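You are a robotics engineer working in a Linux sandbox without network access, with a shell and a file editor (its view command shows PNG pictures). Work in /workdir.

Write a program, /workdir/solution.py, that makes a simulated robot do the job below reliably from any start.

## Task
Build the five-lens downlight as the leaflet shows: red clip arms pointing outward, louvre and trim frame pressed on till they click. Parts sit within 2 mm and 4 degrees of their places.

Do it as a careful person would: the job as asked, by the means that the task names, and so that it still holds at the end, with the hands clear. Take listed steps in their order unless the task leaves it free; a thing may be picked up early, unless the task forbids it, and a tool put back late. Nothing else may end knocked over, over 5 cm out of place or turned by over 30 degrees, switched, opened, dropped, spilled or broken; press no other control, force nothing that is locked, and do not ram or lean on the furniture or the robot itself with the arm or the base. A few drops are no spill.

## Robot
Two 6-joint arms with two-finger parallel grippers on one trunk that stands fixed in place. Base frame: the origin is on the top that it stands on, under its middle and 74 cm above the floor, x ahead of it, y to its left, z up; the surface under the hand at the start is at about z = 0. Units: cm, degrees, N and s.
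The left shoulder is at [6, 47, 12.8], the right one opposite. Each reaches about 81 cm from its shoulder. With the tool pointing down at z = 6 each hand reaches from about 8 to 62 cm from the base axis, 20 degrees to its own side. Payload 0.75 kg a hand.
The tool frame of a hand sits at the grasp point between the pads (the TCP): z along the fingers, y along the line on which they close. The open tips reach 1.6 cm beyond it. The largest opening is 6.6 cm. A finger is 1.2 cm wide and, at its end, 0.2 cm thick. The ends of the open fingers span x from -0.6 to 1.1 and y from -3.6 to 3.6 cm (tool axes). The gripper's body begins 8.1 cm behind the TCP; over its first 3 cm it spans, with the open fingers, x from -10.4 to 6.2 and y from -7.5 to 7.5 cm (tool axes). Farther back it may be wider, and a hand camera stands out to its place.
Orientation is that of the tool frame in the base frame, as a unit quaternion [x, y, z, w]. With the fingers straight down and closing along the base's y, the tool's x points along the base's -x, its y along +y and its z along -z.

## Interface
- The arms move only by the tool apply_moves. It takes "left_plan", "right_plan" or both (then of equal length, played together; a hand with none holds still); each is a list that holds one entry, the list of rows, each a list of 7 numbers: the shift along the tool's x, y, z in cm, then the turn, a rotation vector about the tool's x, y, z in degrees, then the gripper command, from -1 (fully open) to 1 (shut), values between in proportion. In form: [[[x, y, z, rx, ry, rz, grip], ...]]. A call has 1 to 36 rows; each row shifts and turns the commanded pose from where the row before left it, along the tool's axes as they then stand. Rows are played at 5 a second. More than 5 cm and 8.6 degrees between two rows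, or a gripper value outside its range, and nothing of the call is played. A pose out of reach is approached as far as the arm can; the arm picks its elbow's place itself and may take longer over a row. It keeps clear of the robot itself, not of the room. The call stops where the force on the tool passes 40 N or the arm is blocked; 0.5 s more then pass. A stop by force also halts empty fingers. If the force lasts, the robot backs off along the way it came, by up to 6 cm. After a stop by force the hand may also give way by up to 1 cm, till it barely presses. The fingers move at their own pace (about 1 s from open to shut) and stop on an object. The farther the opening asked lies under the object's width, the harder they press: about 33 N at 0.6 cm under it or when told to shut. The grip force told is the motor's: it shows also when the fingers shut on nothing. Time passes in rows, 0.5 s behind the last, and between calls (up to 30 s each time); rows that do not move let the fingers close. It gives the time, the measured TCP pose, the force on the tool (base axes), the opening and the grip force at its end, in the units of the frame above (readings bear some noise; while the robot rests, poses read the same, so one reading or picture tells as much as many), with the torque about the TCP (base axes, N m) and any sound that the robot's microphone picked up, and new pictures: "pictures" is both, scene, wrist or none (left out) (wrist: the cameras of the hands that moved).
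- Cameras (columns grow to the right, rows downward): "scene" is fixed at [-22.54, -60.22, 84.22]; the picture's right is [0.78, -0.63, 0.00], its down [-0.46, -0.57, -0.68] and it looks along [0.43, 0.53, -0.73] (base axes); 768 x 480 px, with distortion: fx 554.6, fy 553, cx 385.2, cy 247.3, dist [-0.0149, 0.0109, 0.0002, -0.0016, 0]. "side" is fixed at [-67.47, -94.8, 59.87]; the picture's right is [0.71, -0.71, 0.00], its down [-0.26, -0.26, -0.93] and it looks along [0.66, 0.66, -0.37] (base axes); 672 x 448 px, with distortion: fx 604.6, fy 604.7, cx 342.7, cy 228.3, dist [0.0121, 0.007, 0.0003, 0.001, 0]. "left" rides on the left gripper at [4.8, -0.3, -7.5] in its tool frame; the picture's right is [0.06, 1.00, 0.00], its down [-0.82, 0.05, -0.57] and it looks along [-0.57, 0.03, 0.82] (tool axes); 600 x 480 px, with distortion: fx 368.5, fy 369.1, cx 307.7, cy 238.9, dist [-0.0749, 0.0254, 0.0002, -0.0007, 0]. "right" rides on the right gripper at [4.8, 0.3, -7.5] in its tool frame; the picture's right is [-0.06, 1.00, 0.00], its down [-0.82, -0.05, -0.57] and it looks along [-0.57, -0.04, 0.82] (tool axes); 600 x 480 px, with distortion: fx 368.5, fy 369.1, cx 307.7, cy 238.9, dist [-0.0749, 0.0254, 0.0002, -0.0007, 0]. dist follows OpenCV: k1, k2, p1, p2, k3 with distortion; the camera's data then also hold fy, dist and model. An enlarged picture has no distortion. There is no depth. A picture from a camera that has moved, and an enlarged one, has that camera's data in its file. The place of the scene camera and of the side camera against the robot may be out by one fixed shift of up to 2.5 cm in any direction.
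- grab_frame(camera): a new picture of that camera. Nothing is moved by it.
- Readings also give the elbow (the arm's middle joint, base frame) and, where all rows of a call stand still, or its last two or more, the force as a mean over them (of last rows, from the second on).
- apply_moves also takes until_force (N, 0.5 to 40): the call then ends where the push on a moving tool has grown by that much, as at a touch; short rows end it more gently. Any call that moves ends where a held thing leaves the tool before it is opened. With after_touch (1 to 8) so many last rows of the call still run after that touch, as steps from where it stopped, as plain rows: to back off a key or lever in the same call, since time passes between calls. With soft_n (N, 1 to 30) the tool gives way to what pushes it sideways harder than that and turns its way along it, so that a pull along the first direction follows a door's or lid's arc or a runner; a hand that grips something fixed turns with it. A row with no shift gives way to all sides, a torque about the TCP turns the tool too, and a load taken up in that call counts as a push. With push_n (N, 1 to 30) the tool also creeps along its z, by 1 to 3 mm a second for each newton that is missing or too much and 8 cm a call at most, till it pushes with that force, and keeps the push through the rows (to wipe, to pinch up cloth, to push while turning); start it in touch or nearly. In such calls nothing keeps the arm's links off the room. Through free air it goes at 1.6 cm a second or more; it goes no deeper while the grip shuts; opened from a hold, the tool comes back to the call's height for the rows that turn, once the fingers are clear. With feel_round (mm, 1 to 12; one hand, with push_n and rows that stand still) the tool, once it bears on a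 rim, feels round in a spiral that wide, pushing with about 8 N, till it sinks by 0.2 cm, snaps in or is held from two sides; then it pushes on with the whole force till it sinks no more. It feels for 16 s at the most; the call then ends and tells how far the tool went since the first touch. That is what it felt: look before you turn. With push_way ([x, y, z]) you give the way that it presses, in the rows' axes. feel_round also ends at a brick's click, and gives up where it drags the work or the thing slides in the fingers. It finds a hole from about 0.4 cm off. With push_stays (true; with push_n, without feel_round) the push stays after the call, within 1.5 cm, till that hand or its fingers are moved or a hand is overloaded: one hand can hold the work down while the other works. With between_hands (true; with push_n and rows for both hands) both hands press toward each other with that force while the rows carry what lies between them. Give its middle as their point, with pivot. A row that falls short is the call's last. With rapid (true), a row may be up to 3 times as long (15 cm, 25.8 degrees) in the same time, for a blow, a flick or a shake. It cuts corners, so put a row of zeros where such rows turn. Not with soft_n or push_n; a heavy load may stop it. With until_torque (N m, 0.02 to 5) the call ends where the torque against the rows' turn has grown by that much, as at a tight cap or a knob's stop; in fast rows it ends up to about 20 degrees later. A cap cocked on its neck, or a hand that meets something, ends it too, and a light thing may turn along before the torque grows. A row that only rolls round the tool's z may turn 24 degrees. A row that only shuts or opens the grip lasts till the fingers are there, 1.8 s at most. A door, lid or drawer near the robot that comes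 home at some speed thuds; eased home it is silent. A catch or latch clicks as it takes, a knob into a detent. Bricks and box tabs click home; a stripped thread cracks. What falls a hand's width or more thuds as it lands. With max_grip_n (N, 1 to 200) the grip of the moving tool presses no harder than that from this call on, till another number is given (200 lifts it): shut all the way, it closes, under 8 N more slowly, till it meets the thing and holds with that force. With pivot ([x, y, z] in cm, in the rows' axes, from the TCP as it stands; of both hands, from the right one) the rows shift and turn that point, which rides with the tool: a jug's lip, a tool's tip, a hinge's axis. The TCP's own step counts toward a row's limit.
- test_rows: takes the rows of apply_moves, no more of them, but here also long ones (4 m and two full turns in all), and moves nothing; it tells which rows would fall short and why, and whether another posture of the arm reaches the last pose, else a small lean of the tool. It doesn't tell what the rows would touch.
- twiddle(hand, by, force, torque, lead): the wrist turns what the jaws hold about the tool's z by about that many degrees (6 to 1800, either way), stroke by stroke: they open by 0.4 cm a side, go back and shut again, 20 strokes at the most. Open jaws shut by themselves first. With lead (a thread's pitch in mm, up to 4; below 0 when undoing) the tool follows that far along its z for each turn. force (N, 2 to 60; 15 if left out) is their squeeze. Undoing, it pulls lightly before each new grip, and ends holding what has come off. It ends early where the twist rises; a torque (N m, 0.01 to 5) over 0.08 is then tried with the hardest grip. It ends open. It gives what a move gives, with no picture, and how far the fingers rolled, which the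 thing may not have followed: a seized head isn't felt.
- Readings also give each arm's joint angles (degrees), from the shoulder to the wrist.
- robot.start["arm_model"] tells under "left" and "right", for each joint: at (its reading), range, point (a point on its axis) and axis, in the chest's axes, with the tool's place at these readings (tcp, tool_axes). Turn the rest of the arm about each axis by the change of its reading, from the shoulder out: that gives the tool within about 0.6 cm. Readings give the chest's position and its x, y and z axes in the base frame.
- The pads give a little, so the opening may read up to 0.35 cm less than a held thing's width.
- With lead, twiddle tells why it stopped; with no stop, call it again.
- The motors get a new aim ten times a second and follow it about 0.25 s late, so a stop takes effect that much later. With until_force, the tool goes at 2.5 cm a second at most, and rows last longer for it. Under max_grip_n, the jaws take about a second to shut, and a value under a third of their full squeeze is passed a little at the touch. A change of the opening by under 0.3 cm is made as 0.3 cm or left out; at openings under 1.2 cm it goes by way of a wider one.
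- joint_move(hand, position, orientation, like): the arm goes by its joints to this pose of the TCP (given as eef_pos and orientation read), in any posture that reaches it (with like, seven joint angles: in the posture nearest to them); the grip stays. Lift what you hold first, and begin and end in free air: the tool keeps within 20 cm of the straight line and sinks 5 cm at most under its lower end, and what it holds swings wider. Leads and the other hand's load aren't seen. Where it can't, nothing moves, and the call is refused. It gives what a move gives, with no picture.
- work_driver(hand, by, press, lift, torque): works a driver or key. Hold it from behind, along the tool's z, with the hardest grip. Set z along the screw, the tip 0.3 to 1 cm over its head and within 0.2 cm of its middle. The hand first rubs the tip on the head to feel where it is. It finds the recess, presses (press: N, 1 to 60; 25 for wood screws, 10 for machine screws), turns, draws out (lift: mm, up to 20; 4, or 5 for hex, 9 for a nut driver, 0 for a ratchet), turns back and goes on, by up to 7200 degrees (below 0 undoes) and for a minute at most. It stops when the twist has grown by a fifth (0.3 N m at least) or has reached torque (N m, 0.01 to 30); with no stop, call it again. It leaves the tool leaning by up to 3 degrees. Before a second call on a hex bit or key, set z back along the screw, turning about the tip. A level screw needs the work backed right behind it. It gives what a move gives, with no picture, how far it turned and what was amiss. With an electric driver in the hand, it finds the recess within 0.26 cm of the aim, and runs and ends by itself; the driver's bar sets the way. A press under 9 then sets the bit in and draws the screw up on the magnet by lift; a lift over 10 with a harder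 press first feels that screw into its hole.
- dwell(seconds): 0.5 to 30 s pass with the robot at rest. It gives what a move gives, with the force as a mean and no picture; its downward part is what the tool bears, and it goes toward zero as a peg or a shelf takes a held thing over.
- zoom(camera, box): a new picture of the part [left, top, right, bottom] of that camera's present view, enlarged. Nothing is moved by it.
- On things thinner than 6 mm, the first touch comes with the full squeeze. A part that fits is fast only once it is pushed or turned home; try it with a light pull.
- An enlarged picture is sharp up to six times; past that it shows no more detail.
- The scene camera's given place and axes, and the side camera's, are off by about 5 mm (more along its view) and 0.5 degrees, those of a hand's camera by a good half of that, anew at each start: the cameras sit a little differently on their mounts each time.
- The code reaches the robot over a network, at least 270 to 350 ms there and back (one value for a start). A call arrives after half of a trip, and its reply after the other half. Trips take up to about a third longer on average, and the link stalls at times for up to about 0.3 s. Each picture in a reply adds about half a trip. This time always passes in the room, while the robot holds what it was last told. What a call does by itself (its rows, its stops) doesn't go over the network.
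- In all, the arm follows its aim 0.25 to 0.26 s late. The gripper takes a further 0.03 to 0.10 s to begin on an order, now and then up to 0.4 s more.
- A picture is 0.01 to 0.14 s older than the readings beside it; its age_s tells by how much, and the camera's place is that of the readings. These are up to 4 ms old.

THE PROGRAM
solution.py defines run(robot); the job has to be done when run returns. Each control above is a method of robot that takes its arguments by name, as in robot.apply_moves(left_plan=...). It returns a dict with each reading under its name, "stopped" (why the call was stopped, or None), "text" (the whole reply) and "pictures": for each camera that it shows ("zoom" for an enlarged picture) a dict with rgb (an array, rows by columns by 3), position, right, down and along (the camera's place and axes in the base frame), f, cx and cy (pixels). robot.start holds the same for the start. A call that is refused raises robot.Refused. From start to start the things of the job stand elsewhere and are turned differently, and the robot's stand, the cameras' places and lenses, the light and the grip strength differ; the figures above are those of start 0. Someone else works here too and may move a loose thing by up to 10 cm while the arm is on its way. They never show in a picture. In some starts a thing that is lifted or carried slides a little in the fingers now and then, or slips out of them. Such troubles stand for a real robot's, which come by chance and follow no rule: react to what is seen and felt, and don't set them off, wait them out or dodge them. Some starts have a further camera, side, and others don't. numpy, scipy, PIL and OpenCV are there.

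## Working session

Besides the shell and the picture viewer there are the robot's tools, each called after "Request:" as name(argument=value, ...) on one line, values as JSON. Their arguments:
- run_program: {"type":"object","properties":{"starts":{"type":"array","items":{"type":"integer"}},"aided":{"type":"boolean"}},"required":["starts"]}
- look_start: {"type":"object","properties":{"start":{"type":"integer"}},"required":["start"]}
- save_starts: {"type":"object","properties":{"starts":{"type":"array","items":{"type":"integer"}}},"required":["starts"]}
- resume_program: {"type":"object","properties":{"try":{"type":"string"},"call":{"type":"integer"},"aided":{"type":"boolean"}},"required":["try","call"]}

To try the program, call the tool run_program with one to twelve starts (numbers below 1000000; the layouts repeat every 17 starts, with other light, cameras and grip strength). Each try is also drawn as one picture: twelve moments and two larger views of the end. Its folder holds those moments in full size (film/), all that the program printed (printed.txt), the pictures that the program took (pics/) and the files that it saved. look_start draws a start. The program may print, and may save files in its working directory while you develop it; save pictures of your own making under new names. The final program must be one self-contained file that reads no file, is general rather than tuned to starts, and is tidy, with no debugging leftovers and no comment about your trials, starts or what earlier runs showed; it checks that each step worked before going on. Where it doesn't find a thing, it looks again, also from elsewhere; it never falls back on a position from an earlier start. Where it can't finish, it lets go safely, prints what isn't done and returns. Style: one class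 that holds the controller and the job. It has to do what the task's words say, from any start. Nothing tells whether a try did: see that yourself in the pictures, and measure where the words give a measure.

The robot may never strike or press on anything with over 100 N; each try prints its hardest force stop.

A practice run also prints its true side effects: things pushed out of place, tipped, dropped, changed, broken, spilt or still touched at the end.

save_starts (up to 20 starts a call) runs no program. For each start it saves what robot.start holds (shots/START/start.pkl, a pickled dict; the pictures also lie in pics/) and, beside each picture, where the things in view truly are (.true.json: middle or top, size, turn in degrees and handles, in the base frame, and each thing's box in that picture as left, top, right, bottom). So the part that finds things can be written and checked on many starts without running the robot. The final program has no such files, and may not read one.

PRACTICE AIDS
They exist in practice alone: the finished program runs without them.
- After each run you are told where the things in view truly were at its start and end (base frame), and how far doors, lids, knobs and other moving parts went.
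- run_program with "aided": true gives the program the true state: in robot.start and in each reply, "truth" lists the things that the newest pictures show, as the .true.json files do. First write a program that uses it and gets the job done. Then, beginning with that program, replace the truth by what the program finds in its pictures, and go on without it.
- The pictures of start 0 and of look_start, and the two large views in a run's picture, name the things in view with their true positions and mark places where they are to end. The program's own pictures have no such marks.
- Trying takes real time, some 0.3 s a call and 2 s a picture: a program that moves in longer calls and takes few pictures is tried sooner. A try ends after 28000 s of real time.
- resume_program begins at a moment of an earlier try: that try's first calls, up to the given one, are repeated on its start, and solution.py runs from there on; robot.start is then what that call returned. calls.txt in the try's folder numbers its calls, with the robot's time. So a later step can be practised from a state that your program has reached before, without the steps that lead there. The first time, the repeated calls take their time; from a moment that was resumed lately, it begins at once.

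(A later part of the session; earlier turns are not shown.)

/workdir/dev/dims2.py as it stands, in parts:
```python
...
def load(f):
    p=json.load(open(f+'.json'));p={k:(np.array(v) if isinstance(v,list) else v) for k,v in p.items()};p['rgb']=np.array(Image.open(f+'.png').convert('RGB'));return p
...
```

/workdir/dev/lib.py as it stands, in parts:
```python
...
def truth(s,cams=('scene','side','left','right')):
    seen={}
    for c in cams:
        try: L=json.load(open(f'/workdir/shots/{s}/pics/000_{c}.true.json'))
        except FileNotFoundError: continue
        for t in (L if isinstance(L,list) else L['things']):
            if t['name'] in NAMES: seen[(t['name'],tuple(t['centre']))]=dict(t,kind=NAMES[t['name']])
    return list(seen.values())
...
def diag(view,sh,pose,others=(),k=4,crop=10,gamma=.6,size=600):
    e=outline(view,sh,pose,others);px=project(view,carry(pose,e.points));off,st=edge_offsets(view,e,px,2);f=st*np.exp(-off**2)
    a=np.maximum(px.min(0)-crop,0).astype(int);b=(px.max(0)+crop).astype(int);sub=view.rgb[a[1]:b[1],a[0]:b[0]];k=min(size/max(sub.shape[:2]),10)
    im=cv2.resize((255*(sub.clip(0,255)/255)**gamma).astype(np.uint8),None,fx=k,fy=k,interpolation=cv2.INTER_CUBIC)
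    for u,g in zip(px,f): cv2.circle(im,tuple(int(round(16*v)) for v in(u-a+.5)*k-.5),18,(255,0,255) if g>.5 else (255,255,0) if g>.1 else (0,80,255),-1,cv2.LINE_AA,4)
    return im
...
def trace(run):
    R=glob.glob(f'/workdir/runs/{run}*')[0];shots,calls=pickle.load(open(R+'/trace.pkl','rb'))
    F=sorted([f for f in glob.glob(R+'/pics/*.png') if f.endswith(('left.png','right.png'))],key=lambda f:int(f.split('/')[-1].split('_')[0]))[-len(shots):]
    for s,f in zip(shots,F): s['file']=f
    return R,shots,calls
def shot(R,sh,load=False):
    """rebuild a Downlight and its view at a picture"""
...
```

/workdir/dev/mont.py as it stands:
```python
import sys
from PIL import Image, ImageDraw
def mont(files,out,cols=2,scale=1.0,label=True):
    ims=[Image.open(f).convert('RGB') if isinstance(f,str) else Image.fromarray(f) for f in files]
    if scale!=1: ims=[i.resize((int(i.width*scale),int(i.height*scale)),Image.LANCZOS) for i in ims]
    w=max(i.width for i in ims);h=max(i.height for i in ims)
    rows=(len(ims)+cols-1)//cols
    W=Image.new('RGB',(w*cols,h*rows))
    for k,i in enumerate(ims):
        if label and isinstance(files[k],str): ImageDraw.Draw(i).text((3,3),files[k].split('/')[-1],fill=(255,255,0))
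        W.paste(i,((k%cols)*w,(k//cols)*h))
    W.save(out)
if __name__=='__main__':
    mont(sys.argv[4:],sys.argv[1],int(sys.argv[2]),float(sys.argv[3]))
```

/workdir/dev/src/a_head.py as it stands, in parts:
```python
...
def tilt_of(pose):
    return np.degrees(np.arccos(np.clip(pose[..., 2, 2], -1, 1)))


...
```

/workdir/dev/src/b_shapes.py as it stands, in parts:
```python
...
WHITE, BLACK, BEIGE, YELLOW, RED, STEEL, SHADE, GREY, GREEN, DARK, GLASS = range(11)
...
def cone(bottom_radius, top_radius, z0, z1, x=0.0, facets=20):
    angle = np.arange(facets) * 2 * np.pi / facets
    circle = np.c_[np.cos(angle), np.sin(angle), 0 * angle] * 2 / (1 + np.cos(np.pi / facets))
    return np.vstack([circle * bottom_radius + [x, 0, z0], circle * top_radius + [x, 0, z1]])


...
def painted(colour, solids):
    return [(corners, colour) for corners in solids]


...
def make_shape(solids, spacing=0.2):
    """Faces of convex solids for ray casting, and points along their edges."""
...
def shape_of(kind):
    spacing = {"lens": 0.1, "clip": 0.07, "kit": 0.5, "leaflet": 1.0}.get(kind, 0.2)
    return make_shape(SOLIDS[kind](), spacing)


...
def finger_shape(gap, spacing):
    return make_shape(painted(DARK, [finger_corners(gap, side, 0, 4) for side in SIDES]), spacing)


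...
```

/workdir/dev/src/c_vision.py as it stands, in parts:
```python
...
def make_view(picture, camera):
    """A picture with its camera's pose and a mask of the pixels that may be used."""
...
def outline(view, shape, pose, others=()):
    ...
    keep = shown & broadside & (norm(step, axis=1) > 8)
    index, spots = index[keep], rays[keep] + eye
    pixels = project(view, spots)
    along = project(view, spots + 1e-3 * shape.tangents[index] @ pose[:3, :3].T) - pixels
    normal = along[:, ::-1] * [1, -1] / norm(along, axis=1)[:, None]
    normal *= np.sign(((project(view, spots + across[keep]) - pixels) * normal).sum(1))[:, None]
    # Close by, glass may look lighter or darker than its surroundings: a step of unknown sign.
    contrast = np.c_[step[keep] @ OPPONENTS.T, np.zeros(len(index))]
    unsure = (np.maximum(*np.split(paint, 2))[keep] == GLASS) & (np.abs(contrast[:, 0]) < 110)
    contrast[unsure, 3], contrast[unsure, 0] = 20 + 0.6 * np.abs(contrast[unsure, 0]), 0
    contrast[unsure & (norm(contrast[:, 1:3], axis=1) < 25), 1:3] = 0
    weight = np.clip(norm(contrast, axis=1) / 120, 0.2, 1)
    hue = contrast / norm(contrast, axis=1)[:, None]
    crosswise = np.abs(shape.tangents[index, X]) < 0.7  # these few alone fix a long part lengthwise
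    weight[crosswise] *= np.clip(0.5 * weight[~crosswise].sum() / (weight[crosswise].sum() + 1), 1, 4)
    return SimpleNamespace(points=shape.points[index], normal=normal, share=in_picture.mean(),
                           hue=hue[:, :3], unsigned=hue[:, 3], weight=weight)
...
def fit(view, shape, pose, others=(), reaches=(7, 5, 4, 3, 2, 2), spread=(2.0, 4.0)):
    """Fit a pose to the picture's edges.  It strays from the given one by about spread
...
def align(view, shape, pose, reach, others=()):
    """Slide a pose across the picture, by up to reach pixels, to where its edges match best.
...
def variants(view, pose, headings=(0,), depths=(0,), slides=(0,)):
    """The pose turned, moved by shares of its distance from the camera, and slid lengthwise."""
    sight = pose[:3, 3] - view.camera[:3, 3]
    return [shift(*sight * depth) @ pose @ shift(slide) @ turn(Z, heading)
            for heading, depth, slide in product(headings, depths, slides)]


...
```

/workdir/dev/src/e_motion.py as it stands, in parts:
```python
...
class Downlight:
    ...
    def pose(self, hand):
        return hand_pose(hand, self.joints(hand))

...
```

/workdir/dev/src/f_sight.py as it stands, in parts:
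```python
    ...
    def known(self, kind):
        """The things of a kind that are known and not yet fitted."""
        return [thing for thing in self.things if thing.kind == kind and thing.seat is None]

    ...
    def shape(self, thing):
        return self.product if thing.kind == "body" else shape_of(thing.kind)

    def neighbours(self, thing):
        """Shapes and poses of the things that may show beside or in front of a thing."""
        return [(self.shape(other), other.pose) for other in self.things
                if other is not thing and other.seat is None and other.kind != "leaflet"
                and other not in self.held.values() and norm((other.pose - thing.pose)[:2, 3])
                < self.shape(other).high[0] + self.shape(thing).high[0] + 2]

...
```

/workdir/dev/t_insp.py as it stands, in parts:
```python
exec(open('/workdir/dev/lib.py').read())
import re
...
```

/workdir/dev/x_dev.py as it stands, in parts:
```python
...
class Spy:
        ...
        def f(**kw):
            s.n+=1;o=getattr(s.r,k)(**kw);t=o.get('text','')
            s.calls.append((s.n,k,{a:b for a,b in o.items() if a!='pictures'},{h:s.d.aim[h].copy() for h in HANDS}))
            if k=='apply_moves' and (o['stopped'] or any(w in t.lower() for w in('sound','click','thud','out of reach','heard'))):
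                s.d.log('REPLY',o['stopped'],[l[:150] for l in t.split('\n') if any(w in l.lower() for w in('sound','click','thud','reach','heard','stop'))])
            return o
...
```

```bash
cd /workdir && awk '$1>=216 && $1<=305' runs/025_start22/log.txt | cut -c1-130; echo; awk '$1>=542 && $1<=764' runs/025_start22/log.txt | grep -v "track lens"| cut -c1-130
```

```text
216 464s fetch lens right 0.1 [24.97  3.02  0.02]
221 479s   track body 0.74 [ 0.09 -0.73 -0.1  -0.12 -0.07  0.29]
225 485s grasp [0.   0.   0.79 0.   0.   0.  ]
228 494s   track lens 0.7 [-0.32  0.03 -0.56 -0.04 -1.27  2.19]
231 498s   track lens 0.71 [ 0.03 -0.03  0.1  -0.35 -0.41  2.17]
240 511s   hold 0.26 0.71 [0.4  0.02 0.64 0.01 0.02 0.  ]
240 511s in hand [-0.34 -0.02 -0.07 -0.01  0.13 -0.  ] 2.06
243 524s   hold 0.73 0.77 [-0.   -0.01 -0.   -0.    0.01  0.  ]
255 543s fetch lens right -0.9 [34.   -5.99 -0.03]
259 548s grasp [0.   0.   0.79 0.   0.   0.  ]
263 558s   track lens 0.64 [-0.29  0.03 -0.52 -0.01 -1.15 -1.96]
267 563s   track lens 0.75 [ 0.08 -0.03  0.23 -0.38 -1.85 -2.19]
276 576s   hold 0.26 0.7 [-0.22  0.07 -0.26 -0.   -0.    0.  ]
276 576s in hand [ 0.13 -0.07  0.76  0.    0.75 -0.  ] 2.23
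279 581s   hold 0.47 0.62 [ 0.19 -0.04  0.26  0.    0.   -0.  ]
279 581s   track body 0.78 [ 0.06 -0.07 -0.02 -0.35 -0.03  0.04]
281 586s   hold 0.68 0.68 [ 0. -0. -0.  0. -0. -0.]
281 586s   track body 0.74 [ 0.01  0.04 -0.04  0.36  0.01  0.05]
284 592s   hold 0.64 0.64 [ 0.  0. -0. -0.  0. -0.]
284 592s   track body 0.74 [-0.06  0.04  0.01  0.3  -0.17 -0.26]
284 592s two sides [-0.06  0.04  0.01  0.3  -0.17 -0.26]
295 608s   hold 0.65 0.65 [ 0. -0. -0.  0.  0.  0.]
295 608s entry [ 0.06 -0.03 -1.43  0.63 -0.53  0.01]
299 614s   hold 0.64 0.64 [ 0.  0. -0. -0.  0. -0.]
299 614s lowered [-0.27 -0.08  0.41 -0.42  1.46  0.09]
305 625s inspect 0.8
305 625s judge lens 0.86 1.0 [-0.01 -0.01  0.    0.05  0.01  0.  ]
305 625s    wedged 0.29
305 625s == add lens
305 625s fetch lens left 4.6 [18.86 45.75 -0.05]

542 1194s fetch lens left 46.3 [ 1.92 17.26 -0.13]
546 1206s grasp [-0.33  0.    0.91  0.   40.    0.  ]
559 1228s   hold 0.18 0.43 [-0.42 -0.05 -0.27  0.   -0.01  0.  ]
559 1228s SETBACK the lens is not seen in the fingers
560 1231s == add lens
560 1231s in hand [-0.3   0.    0.72  0.   40.16 -0.  ] 2.23
563 1242s   hold 0.29 0.57 [ 0.33 -0.09  0.12 -0.04  0.01 -0.  ]
573 1266s fetch lens right 0.2 [24.9   2.94  0.08]
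578 1279s   track body 0.62 [ 0.44 -0.84 -0.18 -0.07 -1.16  0.03]
588 1316s grasp [0.   0.   0.79 0.   0.   0.  ]
605 1345s   hold 0.08 0.66 [0.31 0.02 0.55 0.   0.02 0.  ]
605 1345s in hand [-0.47 -0.02 -0.01 -0.    1.43 -0.  ] 2.06
608 1362s   hold 0.71 0.71 [-0.  0.  0. -0.  0. -0.]
619 1382s fetch lens right -0.6 [33.92 -6.17 -0.16]
623 1387s grasp [0.   0.   0.79 0.   0.   0.  ]
636 1412s   hold 0.6 0.67 [ 0.    0.05 -0.05  0.    0.01 -0.  ]
636 1412s in hand [ 0.33 -0.05  0.46 -0.   -1.94  0.  ] 2.23
639 1428s   hold 0.6 0.69 [ 0.04 -0.02  0.11 -0.01 -0.   -0.  ]
650 1447s fetch lens right -0.6 [33.9  -6.08 -0.24]
654 1451s grasp [0.   0.   0.79 0.   0.   0.  ]
671 1480s   hold 0.39 0.65 [0.01 0.07 0.11 0.01 0.01 0.  ]
671 1480s in hand [-0.07 -0.07  0.43 -0.01  0.33 -0.  ] 2.14
674 1486s   hold 0.59 0.7 [ 0.35 -0.02  0.44  0.    0.    0.  ]
674 1486s   track body 0.66 [-0.09 -0.04  0.08 -2.24  1.13 -0.05]
676 1492s   hold 0.67 0.67 [-0. -0.  0.  0. -0.  0.]
676 1492s   track body 0.59 [ 0.02  0.1   0.05  1.55 -0.23  0.07]
679 1498s   hold 0.69 0.69 [-0.  0.  0. -0. -0.  0.]
679 1498s   track body 0.63 [ 0.13 -0.02 -0.21 -0.1  -1.02  0.31]
679 1498s two sides [ 0.13 -0.02 -0.21 -0.1  -1.02  0.31]
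687 1512s   hold 0.6 0.69 [-0.06  0.01 -0.15  0.01  0.01 -0.  ]
697 1525s   hold 0.69 0.72 [ 0.    0.01  0.01  0.01  0.   -0.  ]
697 1525s entry [ 0.11  0.15 -1.53 -0.08  0.1   0.27]
700 1528s   hold 0.69 0.73 [ 0.02 -0.02  0.07  0.01  0.01  0.  ]
700 1528s lowered [ 0.34  0.02  0.94  0.23 -0.56 -0.08]
701 1531s SETBACK the lens did not go in
702 1533s == add lens
702 1533s in hand [-0.38 -0.05  0.06 -0.04  0.31 -0.  ] 2.12
705 1547s   hold 0.56 0.69 [ 0.02 -0.01  0.08  0.    0.    0.  ]
715 1568s fetch lens right -0.7 [33.99 -6.08 -0.16]
719 1572s grasp [0.   0.   0.79 0.   0.   0.  ]
737 1608s   hold 0.11 0.7 [-0.21  0.06 -0.19  0.   -0.    0.  ]
737 1608s in hand [ 0.07 -0.06  0.77 -0.    0.76 -0.  ] 2.18
740 1614s   hold 0.54 0.68 [ 0.47 -0.01  0.52 -0.01  0.01  0.  ]
740 1614s   track body 0.73 [ 0.04  0.06 -0.11  0.95 -0.17  0.16]
742 1618s   hold 0.6 0.65 [-0.31  0.01 -0.32  0.    0.02  0.  ]
742 1618s   track body 0.76 [-0.02 -0.04  0.15 -0.32  0.22  0.17]
744 1624s   hold 0.69 0.69 [ 0. -0. -0.  0.  0. -0.]
744 1624s   track body 0.63 [-0.17  0.04  0.08  0.07  0.51 -0.55]
744 1624s two sides [-0.17  0.04  0.08  0.07  0.51 -0.55]
755 1640s   hold 0.6 0.6 [ 0.  0. -0. -0.  0.  0.]
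755 1640s entry [ 0.02 -0.1  -1.54 -0.4   0.28 -0.06]
758 1645s   hold 0.67 0.67 [-0.  0. -0. -0.  0.  0.]
758 1645s lowered [-0.45 -0.12  0.56 -0.42  0.71  0.13]
764 1656s inspect 0.72
764 1656s judge lens 0.78 1.0 [ 0.03 -0.   -0.01  0.01 -0.01 -0.  ]
764 1656s    wedged 0.27
764 1656s judge lens 0.83 1.0 [-0.01  0.    0.   -0.01 -0.02  0.  ]
764 1656s    wedged 0.32
764 1656s judge lens 0.8 1.0 [ 0.02 -0.03 -0.04 -0.01  0.02  0.  ]
764 1656s    wedged 0.27
764 1656s judge lens 0.81 1.0 [ 0.02 -0.   -0.   -0.04 -0.03  0.  ]
764 1656s    wedged 0.38
764 1656s judge lens 0.81 1.0 [ 0.01 -0.01  0.01  0.06  0.07  0.  ]
764 1656s    wedged 0.42
764 1656s == add clip
764 1656s fetch clip left 2.6 [42.61 28.7   1.08]
```

```bash
cd /workdir && cat > /tmp/a.py <<'E'
exec(open('dev/lib.py').read())
R,S,_=trace('025_start22');ims=[]
for i,sh in enumerate(S):
    if sh['n'] in (228,231,240,263,267,276,279,281,737,740,742,744):
        d,v,p=shot(R,sh,True);h=d.held[sh['hand']]
        nx=S[i+1]
        if h: 
            t=[t for t in nx['things'] if t['held']]
            P=sh['pose']@(t[0]['in_hand'] if t else h.in_hand)
        else:
            P=min([t['pose'] for t in nx['things'] if t['kind']=='lens'],key=lambda P:norm((P-sh['pose'])[:3,3]))
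        im=diag(v,shape_of('lens'),P,[(finger_shape(sh['gap']+.1,9),sh['pose'])],size=400,crop=25,gamma=.9);cv2.putText(im,str(sh['n']),(5,20),0,.7,(255,255,0),2);ims.append(im)
mont(ims,'v/a.png',4,1)
E
python3 /tmp/a.py
```

```text
(no output)
```

View /workdir/v/a.png

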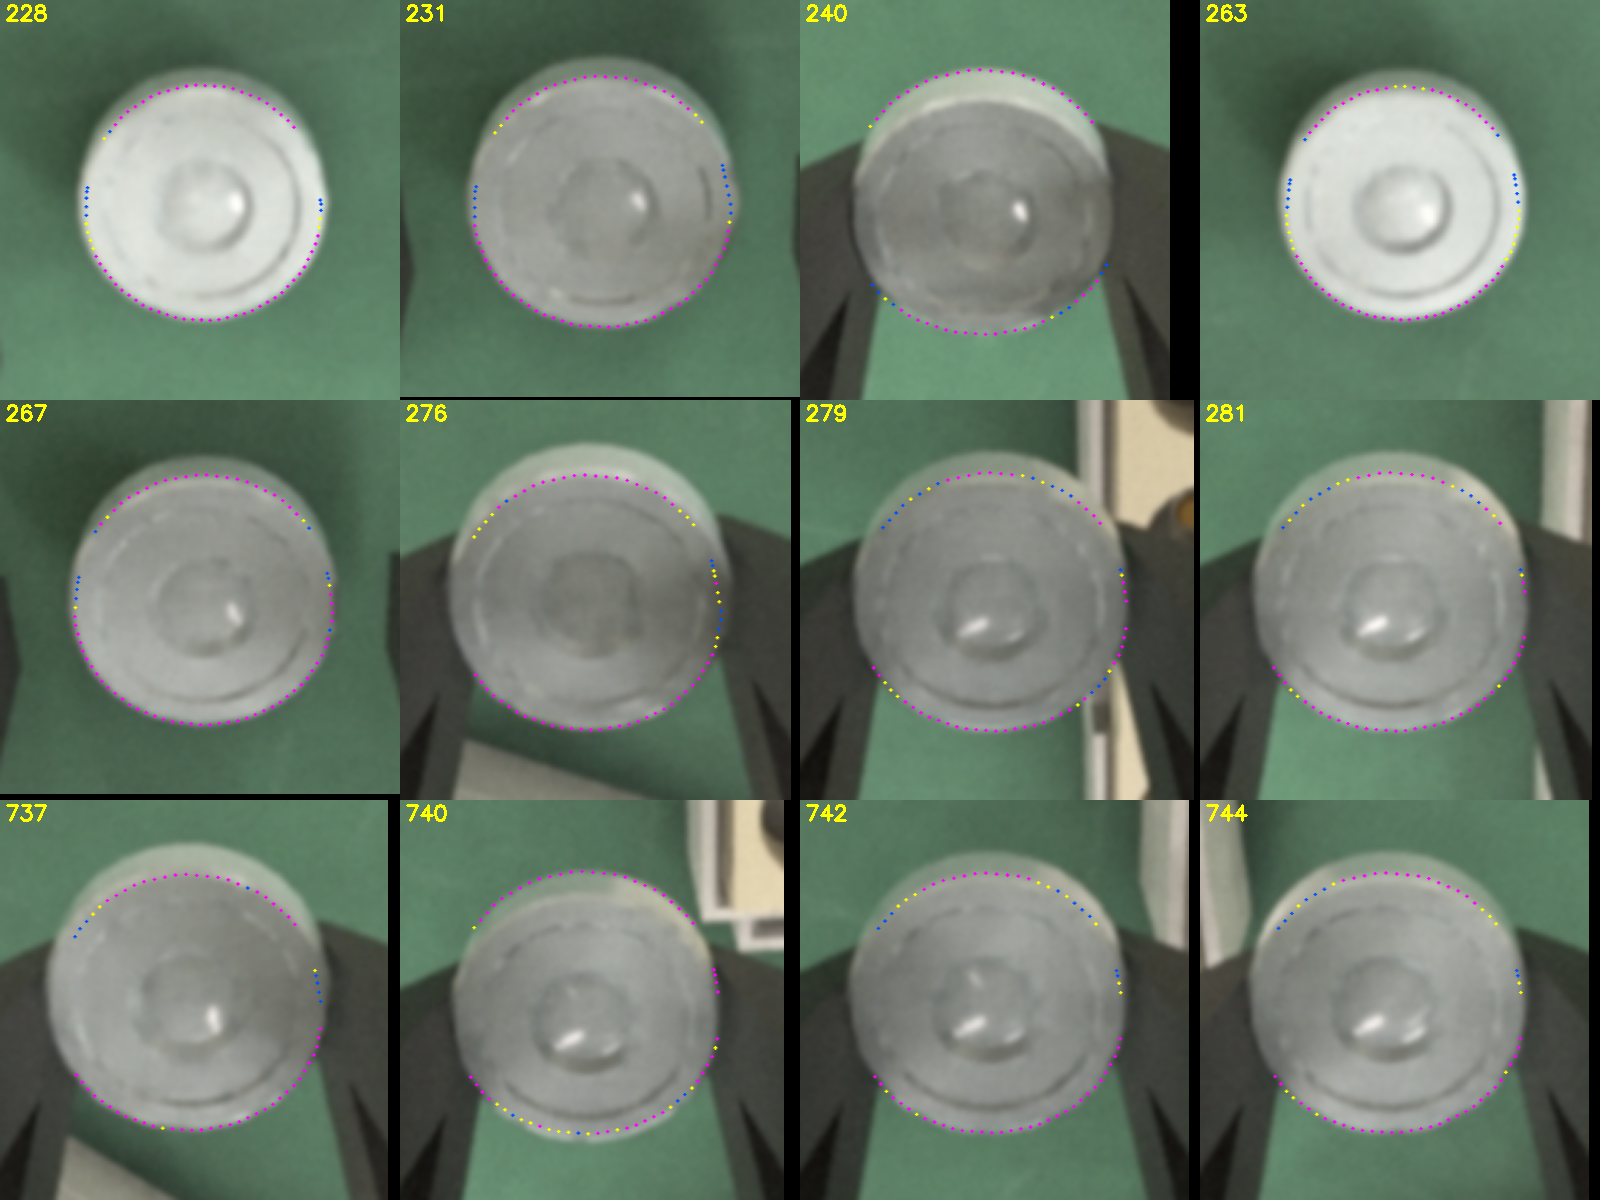

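```bash
cd /workdir && cat > dev/t_lens.py <<'E'
exec(open('dev/lib.py').read())
import os
def data():
    D=[]
    for run in ('025_start22','025_start21','024_start25','024_start18','024_start22','024_start30','023_start11'):
        R,S,_=trace(run);ref=None
        for i,sh in enumerate(S[:-1]):
            h=[t for t in sh['things'] if t['held']]
            try: d,v,p=shot(R,sh,bool(h))
            except Exception as e: continue
            if h and h[0]['kind']=='lens':
                others=[(finger_shape(sh['gap']+.1,9),sh['pose'])]+[(d.shape(t),t.pose) for t in d.things if t is not d.held[sh['hand']] and t.seat is None and norm((t.pose-sh['pose'])[:2,3])<40 and t.kind!='leaflet']
                D.append((run,sh['n'],'held',sh,sh['pose']@h[0]['in_hand'],R))
            elif not h and abs(sh['gap']-3.7)<.3:
                L=[t for t in sh['things'] if t['kind']=='lens' and t['seat'] is None]
                if not L: continue
                t=min(L,key=lambda t:norm((t['pose']-sh['pose'])[:3,3]));dist=norm((t['pose']-sh['pose'])[:3,3])
                if dist<5 and tilt_of(t['pose'])<12: D.append((run,sh['n'],'table',sh,t['pose'],R))
    return D
def run_all(D,step=1,quiet=False):
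    out=[]
    for run,n,typ,sh,P,R in D[::step]:
        d,v,p=shot(R,sh,typ=='held');me=d.held[sh['hand']] or min(d.known('lens'),key=lambda t:norm(t.pose-P))
        me.pose=P;others=d.neighbours(me)+[(finger_shape(sh['gap']+.1,9),sh['pose'])]*(typ=='held')
        S=shape_of('lens');fs=[]
        for g in variants(v,P,depths=(-.06,-.03,0,.03,.06)):
            fs.append(fit(v,S,align(v,S,g,9,others)[1],others,spread=(.6,.3)))
        b=max(fs,key=lambda f:f.support);ds=np.array([norm((f.pose-v.camera)[:3,3]) for f in fs]);db=norm((b.pose-v.camera)[:3,3])
        rival=max([f.support for f,x in zip(fs,ds) if abs(x-db)>.2],default=0)
        rel=(inv(b.pose)@sh['pose'])[:3,3];out.append((typ,b.support,b.support-rival,(np.abs(ds-db)<.2).mean(),b.pose[2,3],rel,run,n,sh['gap']))
        if not quiet: print(run,n,sh['hand'][0],typ,'%.2f rival %.2f'%(b.support,rival),ds-db,'z %.2f'%b.pose[2,3] if typ=='table' else rel,sh['gap'])
    for typ in ('table','held'):
        o=[x for x in out if x[0]==typ];print(typ,len(o),'support',np.percentile([x[1] for x in o],[5,25,50]),'margin',np.percentile([x[2] for x in o],[5,25,50]),'conv',np.mean([x[3] for x in o]))
    z=np.array([x[4] for x in out if x[0]=='table']);z=z[z<1];z=np.where(z>.35,z-.6,z);print('z',np.percentile(z,[5,25,50,75,95]))
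    H=[x for x in out if x[0]=='held'];j=[norm(a[5]-b[5]) for a,b in zip(H,H[1:]) if a[6]==b[6] and b[7]-a[7]<18 and abs(a[8]-b[8])<.03];print('held jumps',np.percentile(j,[50,75,90,97]),len(j))
    return out
if __name__=='__main__':
    D=data();print(len(D));run_all(D,1,len(sys.argv)>1)
E
time python3 dev/t_lens.py q
```

```text
242
table 62 support [0.69 0.75 0.87] margin [0.01 0.11 0.29] conv 0.7548387096774193
held 180 support [0.6  0.67 0.73] margin [0.03 0.1  0.5 ] conv 0.801111111111111
z [-0.37 -0.16 -0.02  0.07  0.18]
held jumps [0.04 0.11 0.24 0.41] 145
real	5m49.666s
user	5m42.499s
sys	0m6.716s
```

```bash
cd /workdir && cat > /tmp/a.py <<'E'
__name__='x'
exec(open('dev/t_lens.py').read())
import cProfile,pstats
t=time.time();D=data();print(time.time()-t);pickle.dump(D,open('/tmp/lensD.pkl','wb'))
cProfile.run('run_all(D,12,True)','/tmp/prof');pstats.Stats('/tmp/prof').sort_stats('tottime').print_stats(14)
E
python3 /tmp/a.py 2>&1 | cut -c1-160
```

```text
223.63783955574036
table 6 support [0.89 0.93 0.96] margin [0.29 0.51 0.94] conv 0.9333333333333332
held 15 support [0.64 0.67 0.71] margin [0.08 0.63 0.71] conv 0.9333333333333333
z [-0.21 -0.09  0.02  0.05  0.09]
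Traceback (most recent call last):
  File "/tmp/a.py", line 5, in <module>
    cProfile.run('run_all(D,12,True)','/tmp/prof');pstats.Stats('/tmp/prof').sort_stats('tottime').print_stats(14)
    ~~~~~~~~~~~~^^^^^^^^^^^^^^^^^^^^^^^^^^^^^^^^^^
  File "<string>", line 1, in <module>
  File "<string>", line 35, in run_all
IndexError: index -1 is out of bounds for axis 0 with size 0
```

```bash
cd /workdir && cat > /tmp/mkD.py <<'E'
exec(open('dev/lib.py').read())
D=pickle.load(open('/tmp/lensD.pkl','rb'));O=[]
for run,n,typ,sh,P,R in D:
    d,v,p=shot(R,sh,typ=='held');me=d.held[sh['hand']] or min(d.known('lens'),key=lambda t:norm(t.pose-P));me.pose=P
    nb=[(None if t.kind!='body' else d.product,t.kind,t.pose) for t in d.things if t is not me and t.seat is None and t.kind!='leaflet' and norm((t.pose-P)[:2,3])<d.shape(t).high[0]+4]
    p['rgb']=p['rgb'].astype(np.uint8)
    O.append(dict(run=run,n=n,typ=typ,P=P,pose=sh['pose'],gap=sh['gap'],p=p,cam=v.camera,free=np.packbits(v.free),nb=nb,hand=sh['hand']))
pickle.dump(O,open('/tmp/lensO.pkl','wb'))
E
python3 /tmp/mkD.py
cat > dev/t_lens.py <<'E'
exec(open('dev/lib.py').read())
O=pickle.load(open('/tmp/lensO.pkl','rb'))
def V(o):
    v=make_view(o['p'],o['cam']);v.free=np.unpackbits(o['free']).reshape(v.free.shape);return v
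def run_all(O,S,fg,quiet=True,depths=(-.06,-.03,0,.03,.06)):
    out=[]
    for o in O:
        v=V(o);P=o['P'];typ=o['typ'];others=[(s or shape_of(k),p) for s,k,p in o['nb']]+[(finger_shape(fg(o['gap']),9),o['pose'])]*(typ=='held');fs=[];al=[]
        for g in variants(v,P,depths=depths):
            a,g=align(v,S,g,9,others);fs.append(fit(v,S,g,others,spread=(.6,.3)));al.append(a)
        b=max(fs,key=lambda f:f.support);ds=np.array([norm((f.pose-v.camera)[:3,3]) for f in fs]);db=norm((b.pose-v.camera)[:3,3])
        rival=max([f.support for f,x in zip(fs,ds) if abs(x-db)>.2],default=0)
        rel=(inv(b.pose)@o['pose'])[:3,3];out.append((typ,b.support,b.support-rival,(np.abs(ds-db)<.2).mean(),b.pose[2,3],rel,o['run'],o['n'],o['gap'],b.pose,others))
        if not quiet: print(o['run'],o['n'],o['hand'][0],typ,'%.2f rival %.2f'%(b.support,rival),ds-db,'z %.2f'%b.pose[2,3] if typ=='table' else rel,o['gap'])
    for typ in ('table','held'):
        o=[x for x in out if x[0]==typ]
        if o: print(typ,len(o),'support',np.percentile([x[1] for x in o],[5,25,50]),'margin',np.percentile([x[2] for x in o],[5,25,50]),'conv',np.mean([x[3] for x in o]))
    z=np.array([x[4] for x in out if x[0]=='table']);z=z[z<1];z=np.where(z>.35,z-.6,z);print('z',np.percentile(z,[5,25,50,75,95]))
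    H=[x for x in out if x[0]=='held'];j=[norm(a[5]-b[5]) for a,b in zip(H,H[1:]) if a[6]==b[6] and b[7]-a[7]<18 and abs(a[8]-b[8])<.03];print('held jumps',np.percentile(j,[50,75,90,97]),len(j))
    return out
E
cat > /tmp/a.py <<'E'
exec(open('dev/t_lens.py').read())
fg=lambda g:max(g,2.4)+.08
PALETTE=np.vstack([PALETTE,[135,165,140]]);TINT=11
mode=sys.argv[1]
if mode=='a': S=shape_of('lens')
else:
    r,z=map(float,sys.argv[2:4])
    S=make_shape([(cone(r,r,z-.01,z),GLASS),(cone(1.2,1.2,1.0,1.5),TINT),(cone(.47,.95,0,1),TINT)],.1)
    src=open('dev/src/c_vision.py').read().replace("(np.maximum(*np.split(paint, 2))[keep] == GLASS)","(np.maximum(*np.split(paint, 2))[keep] >= GLASS)");exec(src)
run_all(O,S,fg)
E
(time python3 /tmp/a.py a) > /tmp/o1 2>&1 & python3 /tmp/a.py b 1.15 1.58 ; wait; cat /tmp/o1
```

```text
table 62 support [0.47 0.62 0.68] margin [0.05 0.12 0.59] conv 0.8096774193548386
held 180 support [0.4  0.45 0.49] margin [0.01 0.08 0.15] conv 0.7477777777777778
z [-0.22 -0.08  0.    0.16  0.3 ]
held jumps [0.05 0.12 0.31 0.59] 145
table 62 support [0.69 0.75 0.87] margin [0.01 0.11 0.29] conv 0.7548387096774193
held 180 support [0.54 0.6  0.65] margin [0.03 0.12 0.53] conv 0.7755555555555556
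z [-0.37 -0.16 -0.02  0.07  0.18]
held jumps [0.05 0.14 0.33 0.42] 145

real	0m44.145s
user	0m32.092s
sys	0m0.676s
```

```bash
cd /workdir && cat > /tmp/a.py <<'E'
exec(open('dev/t_lens.py').read())
fg=lambda g:max(g,2.4)+.08
S=shape_of('lens');Q=[o for o in O if o['typ']=='held'][::9]
out=run_all(Q,S,fg,False);ims=[]
for o,x in zip(Q,out):
    im=diag(V(o),S,x[9],x[10],size=330,crop=14,gamma=.9);cv2.putText(im,o['run'][-2:]+' %d'%o['n'],(5,20),0,.7,(255,255,0),2);ims.append(im)
mont(ims,'v/a.png',5,1)
E
python3 /tmp/a.py
```

```text
025_start22 203 l held 0.57 rival 0.00 [-0.05 -0.03 -0.01  0.   -0.  ] [0.37 0.03 0.57] 2.23
025_start22 299 r held 0.65 rival 0.47 [-0.42 -0.4  -0.02 -0.01  0.  ] [-0.11 -0.04  0.44] 2.23
025_start22 393 l held 0.73 rival 0.00 [-0.03 -0.01  0.    0.    0.01] [0.56 0.05 0.73] 2.23
025_start22 508 l held 0.60 rival 0.00 [0.   0.02 0.03 0.05 0.06] [0.25 0.03 0.59] 2.23
025_start22 671 r held 0.66 rival 0.62 [0.   0.36 0.37 0.7  0.72] [-0.36 -0.06  0.15] 2.14
025_start22 740 r held 0.62 rival 0.61 [0.   0.3  0.31 1.38 1.42] [-0.38 -0.04  0.28] 2.18
025_start21 225 l held 0.51 rival 0.00 [-0.09 -0.03  0.    0.02  0.03] [0.11 0.02 0.98] 2.23
025_start21 300 l held 0.68 rival 0.53 [-0.47 -0.46  0.    0.38  0.39] [0.1  0.02 0.73] 2.23
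025_start21 398 l held 0.81 rival 0.54 [-0.44 -0.43 -0.01 -0.01  0.  ] [0.53 0.03 1.02] 2.23
025_start21 454 l held 0.80 rival 0.00 [0.01 0.   0.01 0.01 0.02] [0.53 0.03 0.99] 2.23
024_start25 249 l held 0.69 rival 0.00 [-0.02 -0.01 -0.01 -0.    0.  ] [0.19 0.01 0.82] 2.23
024_start25 313 l held 0.67 rival 0.00 [-0.02 -0.02 -0.01 -0.01  0.  ] [-0.02  0.02  0.68] 2.23
024_start25 402 l held 0.77 rival 0.00 [-0.05 -0.02 -0.02  0.    0.01] [0.24 0.05 0.92] 2.23
024_start18 284 r held 0.62 rival 0.00 [0.   0.01 0.01 0.01 0.02] [ 0.04 -0.03  0.65] 2.21
024_start18 399 r held 0.64 rival 0.53 [-0.43 -0.42 -0.41 -0.39  0.  ] [ 0.33 -0.03  0.91] 2.21
024_start18 496 l held 0.76 rival 0.00 [0.   0.02 0.02 0.05 0.08] [ 0.16 -0.03  1.03] 2.21
024_start18 594 l held 0.66 rival 0.00 [-0.03 -0.03 -0.02 -0.01  0.  ] [ 0.19 -0.01  0.82] 2.21
024_start22 258 l held 0.55 rival 0.00 [-0.03 -0.02  0.    0.04  0.08] [0.48 0.14 0.97] 2.23
024_start30 239 l held 0.61 rival 0.00 [-0.03 -0.02 -0.   -0.01  0.  ] [-0.03  0.    0.54] 2.2
024_start30 301 l held 0.58 rival 0.00 [-0.01  0.    0.01  0.01  0.02] [0.12 0.   0.61] 2.22
held 20 support [0.55 0.61 0.65] margin [0.03 0.25 0.59] conv 0.8Traceback (most recent call last):
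  File "/tmp/a.py", line 4, in <module>
    out=run_all(Q,S,fg,False);ims=[]
  File "<string>", line 18, in run_all
    return _quantile_unchecked(
        a, q, axis, out, overwrite_input, method, keepdims, weights)
    return _ureduce(a,
                    func=_quantile_ureduce_func,
    ...<5 lines>...
                    overwrite_input=overwrite_input,
                    method=method)
    r = func(a, **kwargs)
    result = _quantile(arr,
                       quantiles=q,
    ...<2 lines>...
                       out=out,
                       weights=wgt)
    slices_having_nans = np.isnan(arr[-1, ...])
                                  ~~~^^^^^^^^^
IndexError: index -1 is out of bounds for axis 0 with size 0
```

View /workdir/v/a.png

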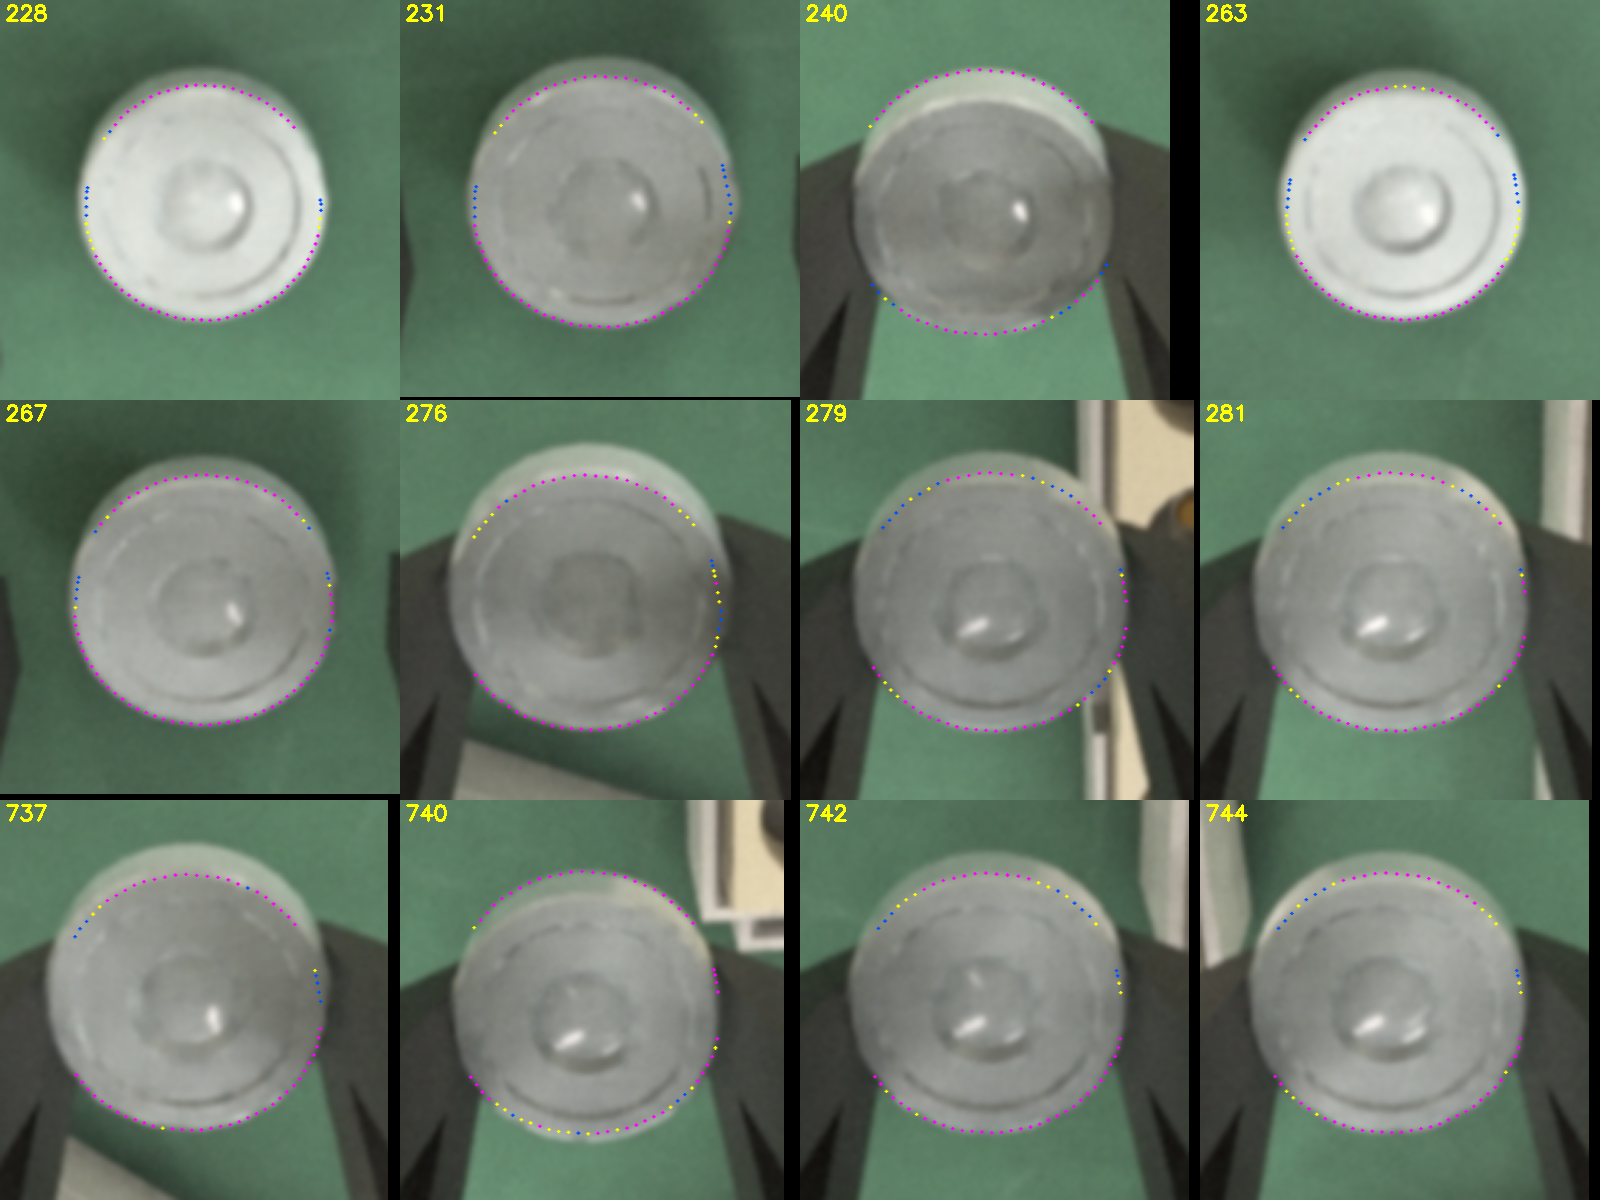

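```bash
cd /workdir && sed -i 's/np.where(z>.35,z-.6,z);print(.z.,np.percentile(z,/np.where(z>.35,z-.6,z);print("z",np.percentile(np.r_[z,0],/; s/np.percentile(j,\[/np.percentile(j+[0],[/' dev/t_lens.py && python3 /tmp/a.py | tail -1
```

```text
held jumps [0. 0. 0. 0.] 0
```

View /workdir/v/a.png

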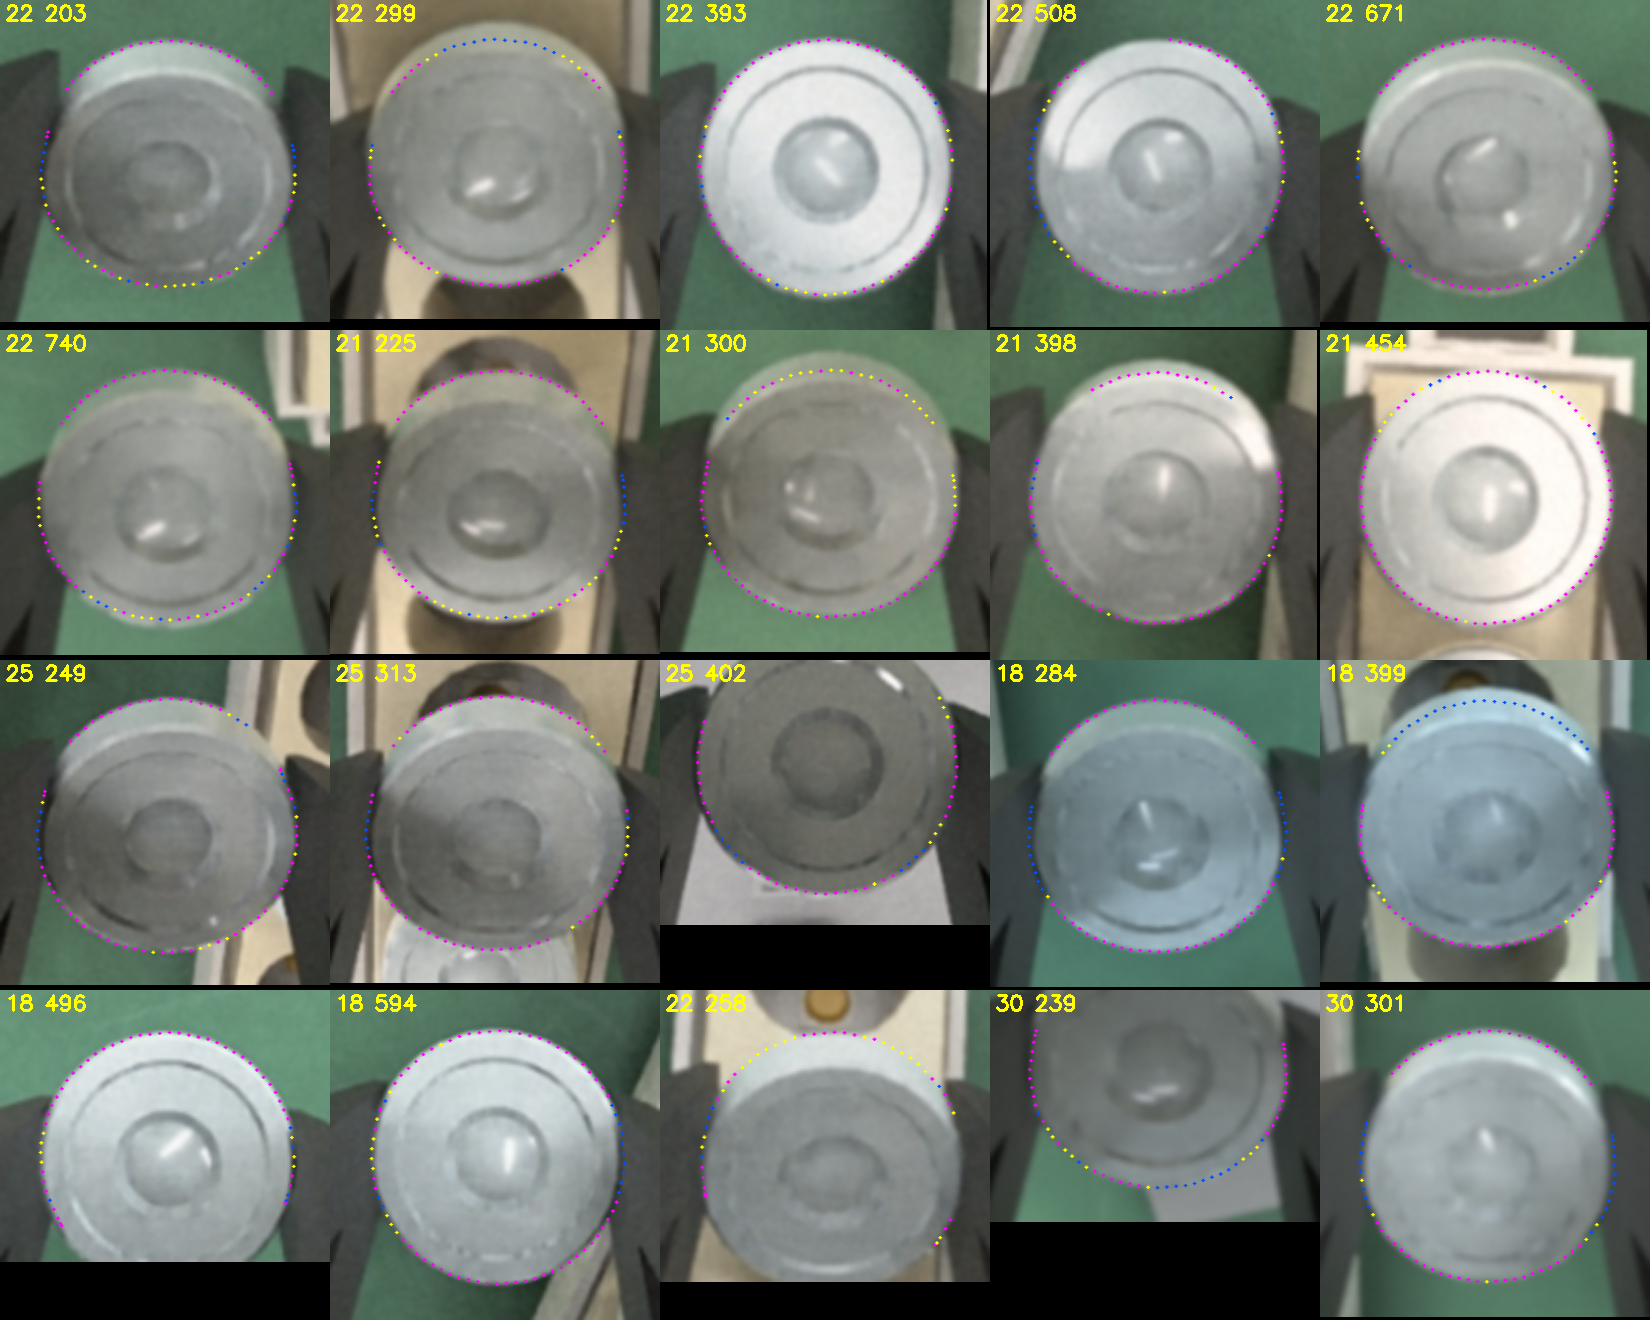

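```bash
cd /workdir && cat > /tmp/a.py <<'E'
exec(open('dev/t_lens.py').read())
print([t for t in truth(1) if t['kind']=='lens'][0])
fg=lambda g:max(g,2.4)+.08
Q=O[::4];VV=[V(o) for o in Q];V=lambda o:VV[[q is o for q in Q].index(True)]
for r,z0,c,top in eval(sys.argv[1]):
    S=make_shape(painted(GLASS,[np.vstack([cone(r,r,z0,top-c),cone(r-c,r-c,top-c,top)]) if c else cone(r,r,z0,top),cone(.47,.95,0,z0)]),.1)
    print('==',r,z0,c,top);run_all(Q,S,fg,depths=(-.04,0,.04))
E
python3 /tmp/a.py "[(1.2,1.0,.1,1.6),(1.2,1.0,0,1.6),(1.2,.9,.05,1.6),(1.2,.9,0,1.6),(1.2,.8,0.05,1.6)]" > /tmp/o1 & python3 /tmp/a.py "[(1.2,1.0,.05,1.6),(1.2,.9,.1,1.6),(1.2,.8,.1,1.6),(1.2,.8,0,1.6),(1.2,.7,0.05,1.6)]" | tail -n +2; wait; cat /tmp/o1
```

```text
== 1.2 1.0 0.05 1.6
table 19 support [0.76 0.91 0.92] margin [0.14 0.35 0.92] conv 0.8771929824561402
held 42 support [0.54 0.59 0.64] margin [0.05 0.53 0.62] conv 0.8968253968253967
z [-0.37 -0.25 -0.1  -0.02  0.1 ]
held jumps [0.06 0.1  0.14 0.19] 7
== 1.2 0.9 0.1 1.6
table 19 support [0.71 0.9  0.93] margin [0.16 0.36 0.92] conv 0.8771929824561402
held 42 support [0.58 0.62 0.66] margin [0.05 0.5  0.64] conv 0.9047619047619048
z [-0.32 -0.23 -0.11  0.01  0.15]
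held jumps [0.04 0.1  0.14 0.19] 7
== 1.2 0.8 0.1 1.6
table 19 support [0.67 0.85 0.9 ] margin [0.1 0.6 0.9] conv 0.8947368421052632
held 42 support [0.58 0.66 0.71] margin [0.14 0.6  0.7 ] conv 0.9285714285714286
z [-0.38 -0.26 -0.14  0.01  0.15]
held jumps [0.07 0.12 0.18 0.22] 7
== 1.2 0.8 0 1.6
table 19 support [0.68 0.74 0.74] margin [0.21 0.74 0.74] conv 0.9649122807017543
held 42 support [0.56 0.64 0.68] margin [0.11 0.41 0.65] conv 0.8968253968253967
z [-0.43 -0.27 -0.2  -0.06  0.06]
held jumps [0.06 0.1  0.14 0.2 ] 7
== 1.2 0.7 0.05 1.6
table 19 support [0.72 0.76 0.79] margin [0.17 0.75 0.79] conv 0.9122807017543859
held 42 support [0.59 0.69 0.73] margin [0.33 0.66 0.72] conv 0.9523809523809523
z [-0.55 -0.42 -0.25 -0.02  0.08]
held jumps [0.03 0.1  0.15 0.21] 7
{'name': 'cone lens', 'centre': [21.3, 19.3, 0.8], 'size': [2.4, 2.4, 1.6], 'yaw': -7.0, 'tilt': 0, 'foot_top_z': [0.0, 1.6], 'kind': 'lens'}
== 1.2 1.0 0.1 1.6
table 19 support [0.73 0.9  0.92] margin [0.15 0.3  0.87] conv 0.8245614035087719
held 42 support [0.51 0.58 0.63] margin [0.06 0.29 0.59] conv 0.8730158730158729
z [-0.28 -0.16 -0.03  0.02  0.13]
held jumps [0.11 0.31 0.42 0.53] 7
== 1.2 1.0 0 1.6
table 19 support [0.74 0.89 0.92] margin [0.68 0.89 0.92] conv 0.9649122807017543
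held 42 support [0.52 0.58 0.63] margin [0.07 0.23 0.61] conv 0.8888888888888887
z [-0.42 -0.26 -0.17 -0.05  0.07]
held jumps [0.06 0.11 0.15 0.21] 7
== 1.2 0.9 0.05 1.6
table 19 support [0.75 0.88 0.92] margin [0.2  0.37 0.9 ] conv 0.8596491228070174
held 42 support [0.58 0.64 0.69] margin [0.07 0.51 0.68] conv 0.9047619047619048
z [-0.4  -0.26 -0.16 -0.03  0.08]
held jumps [0.07 0.15 0.24 0.25] 7
== 1.2 0.9 0 1.6
table 19 support [0.71 0.81 0.86] margin [0.67 0.81 0.86] conv 0.982456140350877
held 42 support [0.52 0.62 0.65] margin [0.08 0.29 0.63] conv 0.8730158730158729
z [-0.45 -0.32 -0.2  -0.06  0.06]
held jumps [0.08 0.13 0.22 0.23] 7
== 1.2 0.8 0.05 1.6
table 19 support [0.71 0.82 0.87] margin [0.16 0.57 0.87] conv 0.8771929824561402
held 42 support [0.61 0.67 0.72] margin [0.13 0.59 0.7 ] conv 0.9126984126984126
z [-0.47 -0.33 -0.21 -0.02  0.1 ]
held jumps [0.06 0.11 0.17 0.21] 7
```

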